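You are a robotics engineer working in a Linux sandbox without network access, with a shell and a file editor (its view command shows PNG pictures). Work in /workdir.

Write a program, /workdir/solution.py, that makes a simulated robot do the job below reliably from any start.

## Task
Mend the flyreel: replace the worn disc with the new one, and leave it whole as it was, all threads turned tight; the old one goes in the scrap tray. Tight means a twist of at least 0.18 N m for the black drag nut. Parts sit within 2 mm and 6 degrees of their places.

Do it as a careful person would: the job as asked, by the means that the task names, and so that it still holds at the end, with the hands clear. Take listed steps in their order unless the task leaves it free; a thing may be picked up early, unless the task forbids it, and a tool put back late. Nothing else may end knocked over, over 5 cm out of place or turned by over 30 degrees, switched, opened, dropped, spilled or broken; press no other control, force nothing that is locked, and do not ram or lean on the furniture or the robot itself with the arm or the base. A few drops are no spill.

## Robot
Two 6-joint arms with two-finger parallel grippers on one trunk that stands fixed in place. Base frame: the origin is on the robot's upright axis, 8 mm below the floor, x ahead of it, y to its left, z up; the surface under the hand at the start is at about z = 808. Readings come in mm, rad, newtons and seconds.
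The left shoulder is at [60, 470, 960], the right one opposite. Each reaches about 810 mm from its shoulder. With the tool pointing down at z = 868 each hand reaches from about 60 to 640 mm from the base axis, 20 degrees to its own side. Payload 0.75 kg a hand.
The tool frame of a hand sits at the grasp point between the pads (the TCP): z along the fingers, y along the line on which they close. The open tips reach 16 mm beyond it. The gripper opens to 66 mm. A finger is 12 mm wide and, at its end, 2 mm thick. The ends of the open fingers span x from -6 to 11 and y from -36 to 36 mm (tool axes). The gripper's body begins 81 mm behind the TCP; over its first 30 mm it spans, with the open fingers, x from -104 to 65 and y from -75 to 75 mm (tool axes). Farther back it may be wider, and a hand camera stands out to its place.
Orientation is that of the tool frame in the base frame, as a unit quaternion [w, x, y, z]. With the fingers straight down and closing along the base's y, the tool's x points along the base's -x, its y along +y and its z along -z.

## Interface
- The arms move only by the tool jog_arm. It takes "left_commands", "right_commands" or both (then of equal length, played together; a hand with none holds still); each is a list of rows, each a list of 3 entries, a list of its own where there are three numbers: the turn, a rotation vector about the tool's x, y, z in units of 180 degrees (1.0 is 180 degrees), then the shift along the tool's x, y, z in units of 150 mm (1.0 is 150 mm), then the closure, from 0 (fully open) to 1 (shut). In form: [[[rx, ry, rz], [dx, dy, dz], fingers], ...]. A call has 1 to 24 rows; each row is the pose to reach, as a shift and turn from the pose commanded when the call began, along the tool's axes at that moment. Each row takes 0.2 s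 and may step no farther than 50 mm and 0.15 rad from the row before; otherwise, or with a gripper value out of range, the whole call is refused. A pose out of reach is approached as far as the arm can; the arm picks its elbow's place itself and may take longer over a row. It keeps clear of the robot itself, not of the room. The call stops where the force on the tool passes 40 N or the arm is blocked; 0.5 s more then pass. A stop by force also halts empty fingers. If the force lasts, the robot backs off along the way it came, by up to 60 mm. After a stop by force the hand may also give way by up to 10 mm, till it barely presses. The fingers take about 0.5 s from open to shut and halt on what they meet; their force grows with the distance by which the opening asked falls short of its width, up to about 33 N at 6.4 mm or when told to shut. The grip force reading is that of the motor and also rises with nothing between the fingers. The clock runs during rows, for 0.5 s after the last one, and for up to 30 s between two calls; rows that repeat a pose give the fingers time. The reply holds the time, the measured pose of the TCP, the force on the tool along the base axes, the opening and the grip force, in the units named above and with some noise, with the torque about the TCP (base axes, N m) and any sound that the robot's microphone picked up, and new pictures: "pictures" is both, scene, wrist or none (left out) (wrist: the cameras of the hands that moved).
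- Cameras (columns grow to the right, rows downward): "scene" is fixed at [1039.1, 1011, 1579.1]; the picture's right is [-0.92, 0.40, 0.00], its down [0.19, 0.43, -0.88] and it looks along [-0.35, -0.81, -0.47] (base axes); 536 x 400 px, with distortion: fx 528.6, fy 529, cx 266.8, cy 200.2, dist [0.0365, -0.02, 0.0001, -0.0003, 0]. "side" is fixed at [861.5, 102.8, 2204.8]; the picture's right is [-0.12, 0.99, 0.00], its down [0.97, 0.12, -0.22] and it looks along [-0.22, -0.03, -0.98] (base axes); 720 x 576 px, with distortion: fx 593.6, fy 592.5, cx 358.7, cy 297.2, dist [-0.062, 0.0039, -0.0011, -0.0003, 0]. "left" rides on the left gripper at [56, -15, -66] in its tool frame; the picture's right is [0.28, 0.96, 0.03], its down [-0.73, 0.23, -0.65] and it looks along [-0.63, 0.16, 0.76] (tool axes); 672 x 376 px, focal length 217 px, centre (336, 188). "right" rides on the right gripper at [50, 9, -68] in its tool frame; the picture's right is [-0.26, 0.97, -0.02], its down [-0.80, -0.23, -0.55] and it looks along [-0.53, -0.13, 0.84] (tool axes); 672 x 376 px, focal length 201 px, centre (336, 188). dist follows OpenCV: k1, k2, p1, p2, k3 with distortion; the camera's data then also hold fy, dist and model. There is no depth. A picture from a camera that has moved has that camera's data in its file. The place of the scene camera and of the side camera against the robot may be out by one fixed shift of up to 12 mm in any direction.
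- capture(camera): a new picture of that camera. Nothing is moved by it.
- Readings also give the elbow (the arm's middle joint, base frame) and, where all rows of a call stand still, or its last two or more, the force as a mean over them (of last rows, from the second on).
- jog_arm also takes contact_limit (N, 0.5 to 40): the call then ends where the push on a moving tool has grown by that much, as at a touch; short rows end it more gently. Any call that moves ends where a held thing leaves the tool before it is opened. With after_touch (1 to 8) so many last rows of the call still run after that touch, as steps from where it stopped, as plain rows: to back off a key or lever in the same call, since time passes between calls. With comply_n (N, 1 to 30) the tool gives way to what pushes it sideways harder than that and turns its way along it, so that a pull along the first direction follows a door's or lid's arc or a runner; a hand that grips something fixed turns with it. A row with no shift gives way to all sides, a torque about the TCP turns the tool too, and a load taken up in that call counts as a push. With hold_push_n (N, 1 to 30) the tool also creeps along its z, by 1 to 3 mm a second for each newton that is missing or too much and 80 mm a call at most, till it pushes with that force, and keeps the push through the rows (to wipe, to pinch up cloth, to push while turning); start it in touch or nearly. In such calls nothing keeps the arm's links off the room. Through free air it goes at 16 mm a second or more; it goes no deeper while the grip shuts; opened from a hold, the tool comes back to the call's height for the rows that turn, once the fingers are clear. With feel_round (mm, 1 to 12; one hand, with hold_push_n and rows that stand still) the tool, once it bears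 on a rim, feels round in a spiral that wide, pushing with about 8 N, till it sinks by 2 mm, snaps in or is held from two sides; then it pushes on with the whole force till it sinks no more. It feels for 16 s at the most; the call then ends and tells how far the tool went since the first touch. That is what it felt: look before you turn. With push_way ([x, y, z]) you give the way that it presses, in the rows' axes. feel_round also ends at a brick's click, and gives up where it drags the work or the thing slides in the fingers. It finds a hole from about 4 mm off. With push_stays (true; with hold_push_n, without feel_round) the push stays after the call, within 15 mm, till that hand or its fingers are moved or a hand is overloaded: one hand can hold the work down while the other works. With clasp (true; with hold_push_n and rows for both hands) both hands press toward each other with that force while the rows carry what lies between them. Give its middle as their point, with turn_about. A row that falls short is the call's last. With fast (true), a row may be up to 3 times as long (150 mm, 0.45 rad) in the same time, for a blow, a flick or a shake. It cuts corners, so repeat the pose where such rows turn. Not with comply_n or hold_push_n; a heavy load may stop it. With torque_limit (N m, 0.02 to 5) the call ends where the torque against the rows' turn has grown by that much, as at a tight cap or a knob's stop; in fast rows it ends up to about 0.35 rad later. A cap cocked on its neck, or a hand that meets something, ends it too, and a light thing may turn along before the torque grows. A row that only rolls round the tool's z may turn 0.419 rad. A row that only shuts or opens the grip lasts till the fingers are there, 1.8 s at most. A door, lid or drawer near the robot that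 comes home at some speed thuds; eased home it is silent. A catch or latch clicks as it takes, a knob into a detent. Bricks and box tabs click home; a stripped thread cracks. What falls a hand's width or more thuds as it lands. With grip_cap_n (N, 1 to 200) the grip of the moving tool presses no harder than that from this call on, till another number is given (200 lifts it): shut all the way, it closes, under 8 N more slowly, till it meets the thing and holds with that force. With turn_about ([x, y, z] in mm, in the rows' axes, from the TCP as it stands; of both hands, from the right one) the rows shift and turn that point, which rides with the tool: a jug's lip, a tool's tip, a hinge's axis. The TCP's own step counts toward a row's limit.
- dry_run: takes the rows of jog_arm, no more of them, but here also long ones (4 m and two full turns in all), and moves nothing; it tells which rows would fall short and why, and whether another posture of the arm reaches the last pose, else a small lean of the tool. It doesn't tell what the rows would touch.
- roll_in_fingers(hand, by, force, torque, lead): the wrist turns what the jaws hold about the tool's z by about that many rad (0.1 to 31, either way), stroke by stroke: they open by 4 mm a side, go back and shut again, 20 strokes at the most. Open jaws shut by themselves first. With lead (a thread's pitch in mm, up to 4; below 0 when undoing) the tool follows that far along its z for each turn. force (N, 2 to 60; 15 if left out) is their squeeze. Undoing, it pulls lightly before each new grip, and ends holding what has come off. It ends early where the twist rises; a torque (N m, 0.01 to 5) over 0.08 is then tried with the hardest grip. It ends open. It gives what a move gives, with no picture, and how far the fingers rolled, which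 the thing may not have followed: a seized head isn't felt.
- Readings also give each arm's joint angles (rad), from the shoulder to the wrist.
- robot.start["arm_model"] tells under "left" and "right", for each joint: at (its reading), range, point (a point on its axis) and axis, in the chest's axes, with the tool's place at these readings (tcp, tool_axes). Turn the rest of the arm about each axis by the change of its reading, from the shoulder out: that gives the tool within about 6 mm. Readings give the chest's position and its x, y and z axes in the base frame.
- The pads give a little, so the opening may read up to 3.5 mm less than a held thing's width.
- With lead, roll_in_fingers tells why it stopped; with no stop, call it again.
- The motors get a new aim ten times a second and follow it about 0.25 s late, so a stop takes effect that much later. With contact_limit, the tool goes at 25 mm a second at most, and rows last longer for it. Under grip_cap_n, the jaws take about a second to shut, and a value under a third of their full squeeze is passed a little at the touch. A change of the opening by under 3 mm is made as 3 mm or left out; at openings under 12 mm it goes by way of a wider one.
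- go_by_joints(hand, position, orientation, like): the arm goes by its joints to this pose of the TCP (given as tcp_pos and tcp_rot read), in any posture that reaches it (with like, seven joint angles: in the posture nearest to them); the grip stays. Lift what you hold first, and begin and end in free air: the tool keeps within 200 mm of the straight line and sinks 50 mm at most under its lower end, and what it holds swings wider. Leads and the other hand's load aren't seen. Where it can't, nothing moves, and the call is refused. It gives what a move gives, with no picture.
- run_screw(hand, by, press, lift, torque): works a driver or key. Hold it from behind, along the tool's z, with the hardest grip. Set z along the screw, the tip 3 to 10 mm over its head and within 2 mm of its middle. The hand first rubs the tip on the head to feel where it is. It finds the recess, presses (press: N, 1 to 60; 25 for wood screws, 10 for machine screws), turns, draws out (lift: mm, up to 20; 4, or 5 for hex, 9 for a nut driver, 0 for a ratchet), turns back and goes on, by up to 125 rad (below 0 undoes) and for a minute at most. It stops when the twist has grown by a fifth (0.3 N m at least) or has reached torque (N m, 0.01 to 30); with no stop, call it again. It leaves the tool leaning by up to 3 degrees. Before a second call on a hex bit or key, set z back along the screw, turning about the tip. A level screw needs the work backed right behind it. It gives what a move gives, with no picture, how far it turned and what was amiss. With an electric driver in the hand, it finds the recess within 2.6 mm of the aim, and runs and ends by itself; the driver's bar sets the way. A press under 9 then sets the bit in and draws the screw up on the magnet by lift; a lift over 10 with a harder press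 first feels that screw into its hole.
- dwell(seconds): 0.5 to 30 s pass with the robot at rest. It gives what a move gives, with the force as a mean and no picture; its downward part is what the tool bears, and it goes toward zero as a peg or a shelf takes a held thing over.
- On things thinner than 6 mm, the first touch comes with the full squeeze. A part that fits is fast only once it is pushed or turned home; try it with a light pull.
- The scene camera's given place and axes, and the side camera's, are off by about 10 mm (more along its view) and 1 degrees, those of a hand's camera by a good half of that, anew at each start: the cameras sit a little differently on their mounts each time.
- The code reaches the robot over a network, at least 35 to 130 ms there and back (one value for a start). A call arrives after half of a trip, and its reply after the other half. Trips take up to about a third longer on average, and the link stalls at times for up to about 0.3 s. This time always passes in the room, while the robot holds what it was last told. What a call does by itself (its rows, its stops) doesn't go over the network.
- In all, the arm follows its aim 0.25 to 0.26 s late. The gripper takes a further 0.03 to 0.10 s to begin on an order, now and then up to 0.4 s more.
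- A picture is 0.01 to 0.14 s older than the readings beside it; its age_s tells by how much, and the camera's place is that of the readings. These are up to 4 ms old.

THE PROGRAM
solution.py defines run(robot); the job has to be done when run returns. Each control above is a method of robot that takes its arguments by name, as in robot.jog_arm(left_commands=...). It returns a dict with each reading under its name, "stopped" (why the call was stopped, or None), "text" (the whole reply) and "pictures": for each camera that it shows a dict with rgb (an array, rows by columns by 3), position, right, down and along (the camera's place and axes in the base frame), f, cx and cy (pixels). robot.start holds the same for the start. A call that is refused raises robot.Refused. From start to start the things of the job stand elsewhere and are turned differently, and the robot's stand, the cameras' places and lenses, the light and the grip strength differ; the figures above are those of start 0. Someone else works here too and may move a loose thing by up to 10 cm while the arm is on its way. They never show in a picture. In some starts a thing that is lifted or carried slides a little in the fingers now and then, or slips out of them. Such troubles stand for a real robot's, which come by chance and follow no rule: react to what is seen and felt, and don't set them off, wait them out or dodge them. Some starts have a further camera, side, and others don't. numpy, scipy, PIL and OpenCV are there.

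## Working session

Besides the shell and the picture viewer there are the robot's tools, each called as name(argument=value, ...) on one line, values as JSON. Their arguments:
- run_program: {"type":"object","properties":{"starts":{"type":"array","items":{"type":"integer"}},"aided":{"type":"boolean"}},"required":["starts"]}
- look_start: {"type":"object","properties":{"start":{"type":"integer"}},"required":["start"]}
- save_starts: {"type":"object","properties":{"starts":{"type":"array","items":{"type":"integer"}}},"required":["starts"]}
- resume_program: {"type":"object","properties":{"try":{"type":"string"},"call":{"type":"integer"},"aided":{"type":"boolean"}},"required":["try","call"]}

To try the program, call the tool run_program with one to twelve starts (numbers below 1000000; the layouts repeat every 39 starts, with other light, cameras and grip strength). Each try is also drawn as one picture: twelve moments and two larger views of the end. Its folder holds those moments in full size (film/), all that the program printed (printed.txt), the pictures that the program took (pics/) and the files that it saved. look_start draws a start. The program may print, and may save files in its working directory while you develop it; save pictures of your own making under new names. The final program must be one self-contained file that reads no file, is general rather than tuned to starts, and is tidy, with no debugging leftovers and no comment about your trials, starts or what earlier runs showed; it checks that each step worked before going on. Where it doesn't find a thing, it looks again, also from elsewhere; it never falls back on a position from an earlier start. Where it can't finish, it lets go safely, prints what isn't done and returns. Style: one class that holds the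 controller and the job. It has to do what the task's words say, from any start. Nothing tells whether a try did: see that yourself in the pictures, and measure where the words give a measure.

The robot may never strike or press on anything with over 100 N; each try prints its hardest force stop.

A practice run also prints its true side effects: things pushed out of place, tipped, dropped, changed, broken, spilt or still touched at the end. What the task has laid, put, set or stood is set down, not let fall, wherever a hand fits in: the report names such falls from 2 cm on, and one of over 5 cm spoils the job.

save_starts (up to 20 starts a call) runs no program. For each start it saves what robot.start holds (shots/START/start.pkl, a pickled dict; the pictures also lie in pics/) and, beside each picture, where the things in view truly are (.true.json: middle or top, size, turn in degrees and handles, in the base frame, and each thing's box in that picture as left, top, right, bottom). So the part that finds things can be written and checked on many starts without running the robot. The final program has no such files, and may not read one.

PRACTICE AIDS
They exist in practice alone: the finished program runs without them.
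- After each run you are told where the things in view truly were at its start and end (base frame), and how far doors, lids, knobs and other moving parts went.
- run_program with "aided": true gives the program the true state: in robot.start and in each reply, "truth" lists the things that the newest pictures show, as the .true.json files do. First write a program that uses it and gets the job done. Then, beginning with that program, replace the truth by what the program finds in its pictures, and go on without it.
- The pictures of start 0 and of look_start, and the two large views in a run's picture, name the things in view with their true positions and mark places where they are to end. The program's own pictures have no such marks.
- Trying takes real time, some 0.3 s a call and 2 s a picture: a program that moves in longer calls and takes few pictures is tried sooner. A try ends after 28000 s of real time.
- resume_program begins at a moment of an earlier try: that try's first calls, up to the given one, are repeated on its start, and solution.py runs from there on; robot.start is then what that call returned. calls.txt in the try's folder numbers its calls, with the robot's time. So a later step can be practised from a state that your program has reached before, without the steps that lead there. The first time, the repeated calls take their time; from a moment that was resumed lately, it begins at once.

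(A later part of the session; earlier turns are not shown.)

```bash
        self.bring(self.new, "reel")
        self.locate(self.main, self.new); self.reel[:2, 3] = self.new.pose[:2, 3]
        self.bring(self.spool, "reel")
        self.locate(self.main, self.spool); self.reel[:2, 3] = self.spool.pose[:2, 3]
        self.bring(self.nut, "reel")
        self.tighten()
        self.park(self.main)


def run(robot):
    ReelMender(robot).run()
E
cat > dev/trace.py <<'E'


# ======== development tracing
import sys as _sys, pickle as _pickle, time as _time, traceback as _tb
np.set_printoptions(suppress=True, linewidth=250, precision=1)
def _s(x):
    if isinstance(x, Bag):
        if hasattr(x, 'share'): return 'share %.2f seen %.2f %s tilt %.1f' % (x.share, x.seen, x.pose[:3, 3], np.degrees(tilt(x.pose)))
        return getattr(x, 'name', '.')
    if isinstance(x, np.ndarray): return str(x[:3, 3]) if x.shape == (4, 4) else str(x) if x.size < 7 else '..'
    if isinstance(x, (float, np.floating)): return '%.2f' % x
    if isinstance(x, (list, tuple)): return '..'
    return str(x)
_depth = [0]
def _wrap(name, before=False, after=None):
    f = getattr(ReelMender, name, None)
    if f is None: return
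    static = isinstance(ReelMender.__dict__[name], staticmethod)
    def g(self, *a, **k):
        head = '%s%s(%s)' % (' ' * _depth[0], name, '' if name == 'fit' else ', '.join(map(_s, a)))
        if before: print('[%d %.0fs]' % (self.robot.n, self.reply['time']), head, flush=True)
        _depth[0] += 1
        try: r = f(*a, **k) if static else f(self, *a, **k)
        except Exception as e:
            if not getattr(e, 'told', 0): print('[%d]' % self.robot.n, head, '!!!', repr(e)); e.told = 1; _truth(self)
            raise
        finally: _depth[0] -= 1
        if after or not before: print('[%d]' % self.robot.n, head, '->', _s(r), after(self, *a) if after else '')
        return r
    setattr(ReelMender, name, g)
def _truth(self, *a):
    if 'truth' not in self.robot.start: return ''
    o = []
    for t in self.robot.capture(camera='side').get('truth', []):
        if any(n in t['name'] for n in ('disc', 'gold', 'nut', 'fly reel', 'tray')) and 'centre' in t and 'tilt' in t:
            o.append('%s %d,%d,%d y%d t%d' % ((t['name'].split()[0 if 'disc' in t['name'] else -1],) + tuple(t['centre']) + (t['yaw'], t['tilt'])))
    print('      TRUE', '; '.join(o)); return ''
def _arm(self, arm, *a): return 'at %s w %.1f F %s' % (arm.pose[:3, 3], arm.width, self.reply[arm.name + '_ft_force'])
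def _cal(self, *a): return 'scale %.3f spool %s ' % (self.scale, self.spool.pose[:3, 3]) + ' '.join('%s %s' % (np.degrees(x.offset), x.play[1:3] * 1e3) for x in self.arms)
for _n in ('carry', 'unscrew', 'tighten', 'recover', 'centre_reel'): _wrap(_n, True, _truth)
for _n in ('survey', 'hunt', 'hunt_tray', 'thread_on', 'set_down', 'lay_in_tray', 'locate', 'turn_over'): _wrap(_n, True)
for _n in ('fit', 'scan', 'free_spot', 'gauge_nut', 'twist_felt'): _wrap(_n)
for _n in ('lower',): _wrap(_n, False, _arm)
_wrap('calibrate', False, _cal)
_wrap('grasp', True, lambda s, arm, part, *a: 'w %.1f in hand %s' % (arm.width, _s(part.in_hand)))
_wrap('check_hold', False, lambda s, arm: '%s %s' % (_s(arm.held.in_hand), np.degrees(arm.held.in_hand[:2, 2])))
_wrap('grip_nut', False, lambda s, *a: _arm(s, s.main) + ' lean %s' % np.degrees(s.main.pose[:2, 2]))
_mt = match_tray
def match_tray(*a):
    r = _mt(*a); print('   tray', _s(r)); return r
class _Rec:
    def __init__(s, robot): s._r = robot; s.start = robot.start; s.Refused = robot.Refused; s.log = [('start', {}, robot.start)]; s.n = 0
    def __getattr__(s, name):
        def f(**k):
            o = getattr(s._r, name)(**k); s.n += 1
            s.log.append((name, k, dict(o, pictures={c: dict(p, rgb=cv2.imencode('.png', p['rgb'])[1]) for c, p in (o.get('pictures') or {}).items() if c != 'side'})))
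            ex = [l for l in o['text'].split('\n') if not l.startswith(('left_', 'right_', 'chest', 'time', 'taken', 'stopped'))]
            if ex or o['stopped']: print('[%d] ##' % s.n, name, o['stopped'], ex)
            return o
        return f
def run(robot):
    out = _sys.stdout; _sys.stdout = open('out.txt', 'w', buffering=1); robot = _Rec(robot); t0 = _time.time()
    try: ReelMender(robot).run()
    except Exception: _tb.print_exc(file=_sys.stdout); print('CRASH', file=out)
    finally:
        print('real', _time.time() - t0, 'cpu', _time.process_time()); _pickle.dump(robot.log, open('log.pkl', 'wb'))
E
cat > mk.sh <<'E'
cd /workdir; if [ "$1" = final ]; then cat dev/head.py dev/body.py > solution.py; else cat dev/head.py dev/body.py dev/trace.py > solution.py; fi; python -c "import solution"
E
sh mk.sh; df -h /workdir | tail -1; du -sh runs
```

```text
/dev/vda        252G  2.5G   79G   4% /
752M	runs
```

run_program(starts=[0], aided=true)

```text
start 0: the program ran to its end; ended at 27 s after 21 calls; force stops 0; side effects: none; picture: runs/022_start0/film.png
truly, at the start (base frame, mm): new disc middle [408.0, -153.0, 817.0], turned -52.0 degrees; gold fly spool middle [427.0, 38.0, 846.0], turned -2.0 degrees; black drag nut middle [427.0, 38.0, 872.0], turned -47.0 degrees; scrap tray top [395.0, 160.0, 812.0], turned -93.0 degrees; scrap tray middle [395.0, 160.0, 820.0], turned -93.0 degrees; fly reel frame middle [434.0, 38.0, 843.0], turned 178.0 degrees; pliers middle [576.0, 136.0, 816.0], turned -95.0 degrees; sponge middle [611.0, -90.0, 825.0]; reel clicker button middle [693.0, -19.0, 1028.0], slid to -0.0 (shut 0.0, open 12.0); marker pen middle [552.0, -389.0, 818.0], turned -88.0 degrees; driver battery middle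 [679.0, -337.0, 839.0], turned -97.0 degrees
truly, at the end (base frame, mm): new disc middle [408.0, -153.0, 817.0], turned -52.0 degrees; gold fly spool middle [427.0, 38.0, 846.0], turned -2.0 degrees; black drag nut middle [427.0, 38.0, 872.0], turned -47.0 degrees; scrap tray top [395.0, 160.0, 812.0], turned -93.0 degrees; fly reel frame middle [434.0, 38.0, 843.0], turned 178.0 degrees; scrap tray middle [395.0, 160.0, 820.0], turned -93.0 degrees; pliers middle [576.0, 136.0, 816.0], turned -95.0 degrees; sponge middle [611.0, -90.0, 825.0]; reel clicker button middle [693.0, -19.0, 1028.0], slid to -0.0 (shut 0.0, open 12.0); star reel clamp middle [785.0, 68.0, 916.0], turned to 0.0 degrees (shut 0.0, open 90.0); reel spool middle [790.0, -23.0, 985.0], turned to 0.0 degrees (shut 0.0, open 360.0); big game fishing reel middle [807.0, -23.0, 985.0], turned -92.0 degrees; wing reel clamp middle [779.0, -107.0, 908.0], turned to 0.0 degrees (shut 0.0, open 90.0); brass hose clip middle [832.0, 127.0, 825.0], turned -55.0 degrees
truly, parts that move: reel clicker button slides from 0 (shut) to 12 (open) mm: -0 at the start, -0 to -0 on the way, -0 at the end; power switch turns from 0 (shut) to 48 (open) degrees: -0 at the start, -0 to -0 on the way, -0 at the end; take-up switch turns from 0 (shut) to 48 (open) degrees: -0 at the start, -0 to -0 on the way, -0 at the end; star reel clamp turns from 0 (shut) to 90 (open) degrees: 0 at the start, 0 to 0 on the way, 0 at the end; reel spool turns from 0 (shut) to 360 (open) degrees: 0 at the start, 0 to 0 on the way, 0 at the end; wing reel clamp turns from 0 (shut) to 90 (open) degrees: 0 at the start, 0 to 0 on the way, 0 at the end; drive motor slides from 0 (shut) to 30 (open) mm: 0 at the start, 0 to 0 on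 the way, 0 at the end
CRASH
```

```bash
cd /workdir; cat $(ls -d runs/* | tail -1)/out.txt | cut -c1-220
```

```text
[0 0s] survey(left)
[1] ## jog_arm None ["right joints allow a turn about the tool's z of: [2.618, -3.316]"]
[2] ## jog_arm None ["left joints allow a turn about the tool's z of: [4.014, -1.92]"]
[4] ## jog_arm None ["left joints allow a turn about the tool's z of: [3.84, -2.094]"]
[6] ## jog_arm None ["left joints allow a turn about the tool's z of: [3.84, -2.094]"]
[7 7s] survey(right)
[8] ## jog_arm None ["left joints allow a turn about the tool's z of: [3.316, -2.618]"]
[9] ## jog_arm None ["right joints allow a turn about the tool's z of: [1.92, -4.014]"]
[11] ## jog_arm None ["right joints allow a turn about the tool's z of: [2.094, -3.84]"]
[13] ## jog_arm None ["right joints allow a turn about the tool's z of: [2.094, -3.84]"]
[14 17s] hunt(spool)
[14]   fit() -> share 0.76 seen 0.62 [441.6  61.6 809.6] tilt 1.5 
[14]   fit() -> share 0.12 seen 1.00 [377.5 179.  818.7] tilt 0.2 
[14]   fit() -> share 0.28 seen 0.63 [422.3  67.2 811.8] tilt 1.7 
[14]   fit() -> share 0.19 seen 1.00 [664.2 259.8 805.1] tilt 0.3 
[14]   fit() -> share 0.86 seen 0.99 [435.1  51.8 812.1] tilt 1.2 
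[14]   fit() -> share 0.11 seen 1.00 [386.5 168.4 817. ] tilt 0.4 
[14]   fit() -> share 0.18 seen 0.99 [459.1  72.5 800.5] tilt 0.5 
[14]   fit() -> share 0.15 seen 1.00 [713.2 255.  797.8] tilt 1.6 
[14]   fit() -> share 0.18 seen 1.00 [ 632.2 -224.2  803.3] tilt 1.1 
[14]   fit() -> share 0.20 seen 0.63 [ 710.5 -276.8  794.6] tilt 0.1 
[14]   fit() -> share 0.94 seen 0.47 [436.7  40.9 810.1] tilt 1.0 
[14]   fit() -> share 0.18 seen 1.00 [661.1 236.3 805.3] tilt 0.7 
[14]   fit() -> share 0.15 seen 1.00 [614.4 -97.4 805.1] tilt 1.5 
[14]   fit() -> share 0.20 seen 1.00 [592.5 -97.  825.2] tilt 2.1 
[14]   fit() -> share 0.17 seen 1.00 [ 682.7 -327.4  804. ] tilt 1.4 
[14]   fit() -> share 0.12 seen 1.01 [ 589.1 -179.   797. ] tilt 0.2 
[14]   fit() -> share 0.85 seen 0.97 [439.4  36.7 803.6] tilt 1.0 
[14]   fit() -> share 0.13 seen 1.00 [403.2 121.2 805.3] tilt 1.1 
[14]   fit() -> share 0.12 seen 1.00 [609.6 -99.6 812.8] tilt 2.8 
[14]   fit() -> share 0.10 seen 1.00 [ 686.2 -161.3  802. ] tilt 0.3 
[14]   fit() -> share 0.75 seen 0.78 [439.9  37.6 807.2] tilt 1.1 
[14]   fit() -> share 0.11 seen 1.00 [ 687.8 -159.3  804.2] tilt 0.2 
[14]   fit() -> share 0.08 seen 1.00 [583.9 291.3 804.9] tilt 1.0 
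[14]   fit() -> share 0.14 seen 1.00 [610.3 -97.1 816.4] tilt 2.5 
[14]  scan(.., spool, 805.00) -> [435.1  51.8 812.1] 
[15] ## jog_arm None ["right joints allow a turn about the tool's z of: [2.967, -2.967]"]
[16] ## jog_arm None ["right joints allow a turn about the tool's z of: [2.967, -2.967]"]
[17] ## jog_arm None ["right joints allow a turn about the tool's z of: [2.967, -2.967]"]
[18] ## jog_arm None ["right joints allow a turn about the tool's z of: [2.967, -2.967]"]
[19] ## jog_arm None ["right joints allow a turn about the tool's z of: [2.967, -2.967]"]
[20]  fit() !!! error("OpenCV(4.12.0) /io/opencv/modules/imgproc/src/imgwarp.cpp:1713: error: (-215:Assertion failed) dst.cols < SHRT_MAX && dst.rows < SHRT_MAX && src.cols < SHRT_MAX && src.rows < SHRT_MAX in function '
      TRUE new 408,-153,817 y-52 t0; spool 427,38,846 y-2 t0; nut 427,38,872 y-47 t0; frame 434,38,843 y178 t0; tray 395,160,820 y-93 t0
Traceback (most recent call last):
  File "solution.py", line 1038, in run
    try: ReelMender(robot).run()
         ~~~~~~~~~~~~~~~~~~~~~^^
  File "solution.py", line 958, in run
    self.get_bearings()
    ~~~~~~~~~~~~~~~~~^^
  File "solution.py", line 919, in get_bearings
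    self.calibrate(arm)
    ~~~~~~~~~~~~~~^^^^^
  File "solution.py", line 998, in g
    try: r = f(*a, **k) if static else f(self, *a, **k)
                                       ~^^^^^^^^^^^^^^^
  File "solution.py", line 649, in calibrate
    found = self.fit(view, self.spool.form, self.spool.pose, 15 if arm.sightings else 51, 12, 0.1, turns)
  File "solution.py", line 998, in g
    try: r = f(*a, **k) if static else f(self, *a, **k)
             ~^^^^^^^^^
  File "solution.py", line 585, in fit
    start = search(view, expected, form, grid(across, 1 if across < 6 else 1.5, heights), turns)
  File "solution.py", line 259, in search
    found = sample(grain, pixels(view, (points + (shifts @ pose[:3, :3].T)[:, None]).astype(np.float32)))
  File "solution.py", line 205, in sample
    return cv2.remap(image, places[..., 0], places[..., 1], cv2.INTER_LINEAR)
           ~~~~~~~~~^^^^^^^^^^^^^^^^^^^^^^^^^^^^^^^^^^^^^^^^^^^^^^^^^^^^^^^^^
cv2.error: OpenCV(4.12.0) /io/opencv/modules/imgproc/src/imgwarp.cpp:1713: error: (-215:Assertion failed) dst.cols < SHRT_MAX && dst.rows < SHRT_MAX && src.cols < SHRT_MAX && src.rows < SHRT_MAX in function 'remap'

real 22.474442958831787 cpu 2.911100995
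```

```bash
cd /workdir && cat mk.sh && wc dev/*.py && cat dev/head.py
```

```text
cd /workdir; if [ "$1" = final ]; then cat dev/head.py dev/body.py > solution.py; else cat dev/head.py dev/body.py dev/trace.py > solution.py; fi; python -c "import solution"
   29    71  1365 dev/a.py
   27    76  1698 dev/b.py
  609  3645 31922 dev/body.py
   31   115  2415 dev/c.py
   26    67  1199 dev/common.py
   25    58  1553 dev/d.py
   17    37  1077 dev/e.py
   16    46   754 dev/f.py
   26    71  1693 dev/g.py
   71   176  3958 dev/geo.py
    7    22   429 dev/h.py
  366  2192 16648 dev/head.py
  103   262  5943 dev/job1.py
   52   147  2620 dev/kin.py
   83   581  4903 dev/mot.py
   12    35   579 dev/rec.py
   17    43   915 dev/t1.py
   17    58  1232 dev/t2.py
   66   510  4040 dev/trace.py
   85   413  4554 dev/vis.py
 1685  8625 89497 total
"""Replace the worn drag disc of a fly reel.

Lengths are in mm, angles in rad, and poses are 4 x 4 matrices in the base frame.
A part's frame lies in the middle of its underside, with z along its bore.
Parts are found by fitting their outlines to the pictures of the hand cameras.
"""
from types import SimpleNamespace as Bag

import cv2
import numpy as np
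from numpy.linalg import inv, norm
from scipy.optimize import least_squares
from scipy.spatial.transform import Rotation

UP = np.array([0.0, 0.0, 1.0])
DOWN = np.diag([-1.0, 1.0, -1.0])  # tool axes with the fingers pointing down
JOINTS = [0, 1, 3, 4, 5, 6]  # the joint readings that move
TIP = 15.5  # from the TCP to the fingertips
HAND = 200.0  # from the wrist to the TCP
REACH = 590.0  # from the shoulder to the wrist, short of a straight elbow
MOST_LEAN = 0.3  # of the fingers, while they put a part down
STROKE = 2.85  # the wrist rolls this far to either side
JIG = 6.0  # thickness of the plate under the reel
SPINDLE = 57.2  # height of the spindle's tip over that plate
NUT_HOME = 47.6  # height of the tight nut over that plate
TIGHT = 0.29  # N m as read: 0.18 and a margin for the wrist's friction
TRAY = (96, 120, 23)  # the scrap tray's width, length and height
CELL = 2.0  # the map of the bench: size of a cell, and the cells' x and y
MAP = np.stack(np.meshgrid(np.arange(120, 720, CELL), np.arange(-520, 520, CELL)), -1)


# ---------------------------------------------------------------- geometry

def rot(vector):
    return cv2.Rodrigues(np.asarray(vector, float))[0]


def frame(position=(0, 0, 0), axes=np.eye(3)):
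    pose = np.eye(4)
    pose[:3, :3], pose[:3, 3] = axes, position
    return pose


def apply(pose, points):
    return np.asarray(points, float) @ pose[:3, :3].T + pose[:3, 3]


def step(motion):
    """The pose of a shift and a rotation vector."""
    return frame(motion[:3], rot(motion[3:]))


def twist(pose):
    """The shift and the rotation vector of a pose."""
    return np.r_[pose[:3, 3], Rotation.from_matrix(pose[:3, :3]).as_rotvec()]


def gap(start, end):
    """The shift and the turn from one pose to another, along the base axes."""
    return twist(frame(end[:3, 3] - start[:3, 3], end[:3, :3] @ start[:3, :3].T))


def raised(pose, height):
    return frame(height * UP) @ pose


def bearing(vector):
    return np.arctan2(vector[1], vector[0])


def wrap(angle):
    return (angle + np.pi) % (2 * np.pi) - np.pi


def tilt(pose):
    return np.arccos(np.clip(pose[2, 2], -1, 1))


def square_axes(axes):
    return Rotation.from_matrix(np.array(axes).T).as_matrix()


def forward(arm, joints):
    """The tool's pose and the Jacobian at these joint angles."""
    pose, axes, points = np.eye(4), [], []
    for axis, point, angle in zip(arm.axes, arm.points, joints - arm.at):
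        axes.append(pose[:3, :3] @ axis)
        points.append(apply(pose, point))
        turn = rot(axis * angle)
        pose = pose @ frame(point - turn @ point, turn)
    pose = pose @ arm.home
    return pose, np.vstack([np.cross(axes, pose[:3, 3] - points).T, np.transpose(axes)])


def inverse(arm, goal, joints, frozen=(), lever=200.0):
    """The joint angles that come nearest to a pose; a turn counts as at that lever."""
    joints, weight = np.array(joints, float), np.repeat([1.0, lever], 3)
    for _ in range(60):
        pose, jacobian = forward(arm, joints)
        jacobian = jacobian * weight[:, None]
        jacobian[:, list(frozen)] = 0
        change = np.linalg.solve(jacobian.T @ jacobian + np.eye(6), jacobian.T @ (weight * gap(pose, goal)))
        joints += change * min(1, 0.3 / (np.abs(change).max() + 1e-12))
        joints[2] = max(joints[2], 0.25)
        if np.abs(change).max() < 1e-5:
            break
    return joints


def posture(arm, point, lean=0.0, roll=0.0):
    """The tool at a point, its fingers leaning away from the shoulder, the wrist rolled."""
    return frame(point, rot(bearing(point - arm.shoulder) * UP) @ rot([0, -lean, 0]) @ rot(roll * UP) @ DOWN)


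def stretch(arm, pose):
    """How far the wrist is from the shoulder."""
    return norm(apply(pose, [0, 0, -HAND]) - arm.shoulder)


def least_lean(arm, points, reach=REACH):
    """The least lean of the fingers at which the TCP gets to these points."""
    way = np.asarray(points) - arm.shoulder
    far = norm(way, axis=-1)
    angle = np.arcsin(np.clip((far ** 2 + HAND ** 2 - reach ** 2) / (2 * HAND * far), -1, 1))
    return np.maximum(angle + np.arcsin(way[..., 2] / far), 0)


# ---------------------------------------------------------------- shapes

def circle(radius, z, count, x=0.0, y=0.0):
    """Points of a level circle, each with its tangent."""
    angle = (np.arange(count) + 0.5) * 2 * np.pi / count
    cos, sin = np.cos(angle), np.sin(angle)
    return np.c_[x + radius * cos, y + radius * sin, np.full(count, z), -sin, cos, np.zeros(count)]


def segment(start, end, count):
    """Points of a straight edge, each with its tangent."""
    way = end - start
    return np.c_[start + way * (np.arange(count)[:, None] + 0.5) / count, np.tile(way / norm(way), (count, 1))]


def shape(curves, solids=(), scale=1.0, silhouette=False):
    """Edges, and the upright cylinders (x, y, radius, bottom, top) that may hide them."""
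    edges = np.vstack(curves)
    edges[:, :3] *= scale
    return Bag(edges=edges, solids=scale * np.array(solids, float), silhouette=silhouette)


def spool_shape(scale):
    curves = [circle(45.3, 27.7, 90), circle(5.6, 46, 14, 37.6)]
    for k in range(24):
        ring, hole = (25.67, 4.5) if k % 2 else (37.6, 3.55)
        if k % 12:
            curves.append(circle(hole, 27.7, 9, ring * np.cos(k * np.pi / 12), ring * np.sin(k * np.pi / 12)))
    return shape(curves, [(0, 0, 15.5, 27.7, 38.9), (0, 0, 13.3, 38.9, 58), (37.6, 0, 5.5, 27.7, 46)], scale)


def disc_shape(scale):
    return shape([circle(30.9, 3.5, 80), circle(16.1, 3.5, 40), circle(9.7, 16, 30)], [(0, 0, 9.8, 0, 16)], scale)


def nut_shape(scale):
    return shape([circle(12.92, 17.5, 70), circle(12.72, 6.3, 50)], [(0, 0, 12.6, 6.3, 17.5)], scale, True)


def housing_shape(scale):
    return shape([circle(49.1, 11, 100), circle(47.1, 11, 60), circle(2.07, 57.2, 12)], (), scale)


def finger_shape():
    curves = []
    for side in (-1, 1):
        near, far, outer = np.array([[7.9, 33, 15], [-1.4, 33, 15], [7.9, 35.6, 15]]) * [1, side, 1]
        curves += [segment(near, far, 12), segment(far, far + [-9.6, side * 2.45, -30], 24),
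                   segment(outer, outer + [5.7, side * 9.6, -25], 24)]
    return shape(curves)


# ---------------------------------------------------------------- pictures

def edge_grain(lab):
    """The direction along the edge at each pixel, its angle doubled; short where there is no edge."""
    soft = cv2.GaussianBlur(lab, (0, 0), 0.8)
    across, down = cv2.Sobel(soft, cv2.CV_32F, 1, 0) / 8, cv2.Sobel(soft, cv2.CV_32F, 0, 1) / 8
    grain = np.dstack([(down ** 2 - across ** 2).sum(2), -2 * (across * down).sum(2)])
    return grain / (norm(grain, axis=2, keepdims=True) + 9)


def make_view(picture):
    """A picture with its colours, the directions of its edges and its camera."""
    lab = cv2.cvtColor(picture["rgb"].astype(np.float32) / 255, cv2.COLOR_RGB2Lab)
    return Bag(rgb=picture["rgb"], lab=cv2.GaussianBlur(lab, (0, 0), 0.6),
               grain=edge_grain(lab), clear=np.ones(lab.shape[:2], np.float32),
               focal=picture["f"], centre=np.array([picture["cx"], picture["cy"]]) - 0.5,
               pose=frame(picture["position"], square_axes([picture[k] for k in ("right", "down", "along")])))


def pixels(view, points):
    return view.centre + view.focal * points[..., :2] / np.maximum(points[..., 2:], 1)


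def sample(image, places):
    places = places.astype(np.float32)
    return cv2.remap(image, places[..., 0], places[..., 1], cv2.INTER_LINEAR)


def mask_fingers(view, mount, width):
    """Mark the fingers and the picture's border as showing nothing."""
    hull = np.array([[-2, 0, 16], [8.5, 0, 16], [-2, 3.5, 16], [8.5, 3.5, 16], [-27, 5, -60], [26, 3, -60],
                     [-27, 48, -60], [26, 48, -60], [27, 75, -50], [0, 75, -80]]) + [0, width / 2, 0]
    for side in (-1, 1):
        corners = pixels(view, apply(inv(mount), hull * [1, side, 1])).clip(-9000, 9000)
        cv2.fillConvexPoly(view.clear, cv2.convexHull(corners.round().astype(np.int32)), 0)
    view.clear = cv2.erode(view.clear, np.ones((7, 7)), borderType=cv2.BORDER_CONSTANT, borderValue=0)
    view.grain *= view.clear[..., None]


def facing(pose, form):
    """The edges of a shape, posed in the camera's frame, that it does not hide itself."""
    eye = inv(pose)[:3, 3]
    rays = form.edges[:, :3] - eye
    climb = np.where(np.abs(rays[:, 2]) < 1e-6, 1e-6, rays[:, 2])
    hidden = np.zeros(len(rays), bool)
    for x, y, radius, bottom, top in form.solids:
        span = np.outer([bottom + 0.05 - eye[2], top - 0.05 - eye[2]], 1 / climb)
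        first, last = np.sort(span.clip(0, 2 if form.silhouette else 1), 0)
        origin = eye[:2] - [x, y]
        nearest = np.clip(-(rays[:, :2] @ origin) / ((rays[:, :2] ** 2).sum(1) + 1e-9), first, last)
        hidden |= (last > first) & (norm(origin + nearest[:, None] * rays[:, :2], axis=1) < radius - 0.02)
    return form.edges[~hidden]


def project(view, pose, edges):
    """Edge points in the camera's frame, their pixels and their tangents in the picture."""
    points = apply(pose, edges[:, :3])
    places = pixels(view, points)
    tangents = pixels(view, points + 0.1 * edges[:, 3:] @ pose[:3, :3].T) - places
    return points, places, tangents / (norm(tangents, axis=1, keepdims=True) + 1e-9)


def doubled(tangents):
    """Directions with their angle doubled, so that their sign does not count."""
    return np.c_[tangents[:, 0] ** 2 - tangents[:, 1] ** 2, 2 * tangents[:, 0] * tangents[:, 1]]


def grid(reach, spacing, heights=(0,)):
    line = np.arange(-reach, reach + 0.01, spacing)
    return np.stack(np.meshgrid(line, line, heights), -1).reshape(-1, 3)


def search(view, pose, form, shifts, turns=((0, 0, 0),)):
    """Of these shifts and turns of a pose in the camera's frame, the one that lies best on edges."""
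    grain, best = cv2.GaussianBlur(view.grain, (0, 0), 1.5), []
    for turn in turns:
        turned = frame(axes=rot(turn))
        edges = facing(pose @ turned, form)
        points, _, tangents = project(view, pose @ turned, edges)
        found = sample(grain, pixels(view, (points + (shifts @ pose[:3, :3].T)[:, None]).astype(np.float32)))
        score = found.reshape(len(shifts), -1) @ doubled(tangents).ravel() / len(edges)
        best.append((score.max(), pose @ frame(shifts[score.argmax()]) @ turned))
    return max(best, key=lambda entry: entry[0])[1]


def refine(view, pose, form, doubt, expected=None):
    """Pull a shape onto the edges near it; doubt tells how far it may be from the expected pose."""
    expected = pose if expected is None else expected
    prior = np.diag(1 / np.square(doubt))
    for reach in (4, 3, 2, 2, 1.5, 1.5):
        edges = facing(pose, form)
        edges = edges[sample(view.clear, project(view, pose, edges)[1][None])[0] > 0.9]
        if len(edges) < 12:
            return Bag(pose=pose, share=0.0, seen=0.0)
        points, places, tangents = project(view, pose, edges)
        normals = np.c_[tangents[:, 1], -tangents[:, 0]]
        offsets = np.arange(-reach - 1, reach + 1.01, 0.25)
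        colours = sample(view.lab, places[:, None] + normals[:, None] * offsets[:, None])
        jumps, offsets = norm(colours[:, 8:] - colours[:, :-8], axis=2), offsets[5:-5]
        peaks = jumps[:, 1:-1] * (jumps[:, 1:-1] >= jumps[:, 2:]) * (jumps[:, 1:-1] > jumps[:, :-2])
        pick = (peaks * np.exp(-0.5 * (offsets / reach) ** 2)).argmax(1)
        error = offsets[pick]
        grain = sample(view.grain, (places + normals * error[:, None])[None])[0]
        usable = (peaks[np.arange(len(pick)), pick] > 6) & ((grain * doubled(tangents)).sum(1) > 0.7 * norm(grain, axis=1))
        slope = view.focal / points[:, 2:] * np.c_[normals, -(normals * points[:, :2]).sum(1) / points[:, 2]]
        slope = slope @ pose[:3, :3]
        jacobian, change = np.c_[slope, np.cross(edges[:, :3], slope)], np.zeros(6)
        back = prior @ twist(inv(pose) @ expected)
        for spread in reach / np.arange(1, 5):
            weight = usable / (1 + ((error - jacobian @ change) / spread) ** 2) ** 2 / max(spread, 0.5) ** 2
            information = jacobian.T @ (weight[:, None] * jacobian)
            change = np.linalg.solve(information + prior, jacobian.T @ (weight * error) + back)
        pose = pose @ step(change)
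    matched = usable & (np.abs(error - jacobian @ change) < 0.8)
    return Bag(pose=pose, information=information, share=matched.mean(), seen=len(edges) / len(facing(pose, form)))


def top_view(view, height):
    """The colours of the map's cells at a height, and how steeply each is seen (0: not at all)."""
    rays = apply(inv(view.pose), np.dstack([MAP, np.full(MAP.shape[:2], height)]))
    places = pixels(view, rays)
    steep = (view.pose[2, 3] - height) / norm(rays, axis=2)
    return sample(view.lab, places), steep * (sample(view.clear, places) > 0.9) * (steep > 0.45)


def steepest(layers, otherwise):
    """Join the (values, steepness) maps of several views."""
    values, steep = np.array(layers).swapaxes(0, 1)
    return np.where(steep.max(0) > 0, np.take_along_axis(values, steep.argmax(0)[None], 0)[0], otherwise)


def round_things(view, height, radii, count):
    """The places where a view shows concentric level circles best."""
    colours, steep = top_view(view, height)
    grain = edge_grain(colours) * (steep > 0)[..., None]
    x, y = CELL * np.mgrid[-28:29, -28:29][::-1]
    rings = sum(np.exp(-0.5 * ((np.hypot(x, y) - radius) / 1.8) ** 2) for radius in radii)
    angle = 2 * np.arctan2(y, x)
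    score = -sum(cv2.filter2D(grain[..., k], -1, rings * wave(angle) / rings.sum()) for k, wave in enumerate((np.cos, np.sin)))
    peaks = np.where(score == cv2.dilate(score, np.ones((15, 15))), score, 0).ravel()
    return [MAP.reshape(-1, 2)[k] for k in np.argsort(-peaks)[:count] if peaks[k] > 0.1]


def rough_cells(views, height):
    """The map's cells that are unseen or lie on the border of something."""
    layers = []
    for view in views:
        colours, steep = top_view(view, height)
        plain = cv2.medianBlur((colours * [1.5, 2, 2] + [0, 100, 80]).clip(0, 255).astype(np.uint8), 7)
        spread = cv2.morphologyEx(plain, cv2.MORPH_GRADIENT, np.ones((5, 5))).astype(float)
        layers.append((norm(spread, axis=2), cv2.erode(steep, np.ones((9, 9)))))
    spread = steepest(layers, 255)
    _, labels = cv2.connectedComponents((spread > 23).astype(np.uint8))
    return np.isin(labels, labels[spread > 34])


def redness(lab):
    return 66 * (lab[..., 1] - 0.3 * lab[..., 2]) / (np.maximum(lab[..., 0], 30) + 16)


def match_tray(views, height, last=None):
    """The best pose of the red tray, how much of it is in view, and how much of that fits."""
    layers = []
    for view in views:
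        colours, steep = top_view(view, height + TRAY[2])
        layers.append((np.sign(redness(colours) - view.arm.red_level), steep))
    red = steepest(layers, 0).astype(np.float32)
    x, y = CELL * np.mgrid[-48:49, -48:49][::-1]
    best = []
    for yaw in np.radians(np.arange(0, 180, 4)) + (0 if last is None else bearing(last[:, 0])):
        outside = np.maximum(np.abs(x * np.cos(yaw) + y * np.sin(yaw)) - TRAY[0] / 2,
                             np.abs(y * np.cos(yaw) - x * np.sin(yaw)) - TRAY[1] / 2)
        pattern = (np.clip(-outside / 4, -1, 1) * (outside < 12)).astype(np.float32)
        score = cv2.filter2D(red, -1, pattern, borderType=cv2.BORDER_CONSTANT)
        if last is not None:
            score -= np.minimum(2 * norm(MAP - last[:2, 3], axis=2), 50)
        best.append((score.max(), np.unravel_index(score.argmax(), score.shape), yaw, pattern))
    _, (row, column), yaw, pattern = max(best, key=lambda entry: entry[0])
    votes = np.pad(red, 48)[row:row + 97, column:column + 97] * pattern
    inside = votes[pattern > 0]
    return Bag(pose=frame([*MAP[row, column], height], rot(yaw * UP)), seen=inside.sum() / pattern[pattern > 0].sum(),
               share=min(votes.sum() / (np.abs(votes).sum() + 1), inside.sum() / (np.abs(inside).sum() + 1)))


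def weights(information, floor):
    """The matrix that scales a fit's error to standard deviations, none better than floor."""
    return np.linalg.cholesky(inv(inv(information + 1e-6 * np.eye(6)) + np.diag(np.square(floor)))).T
```

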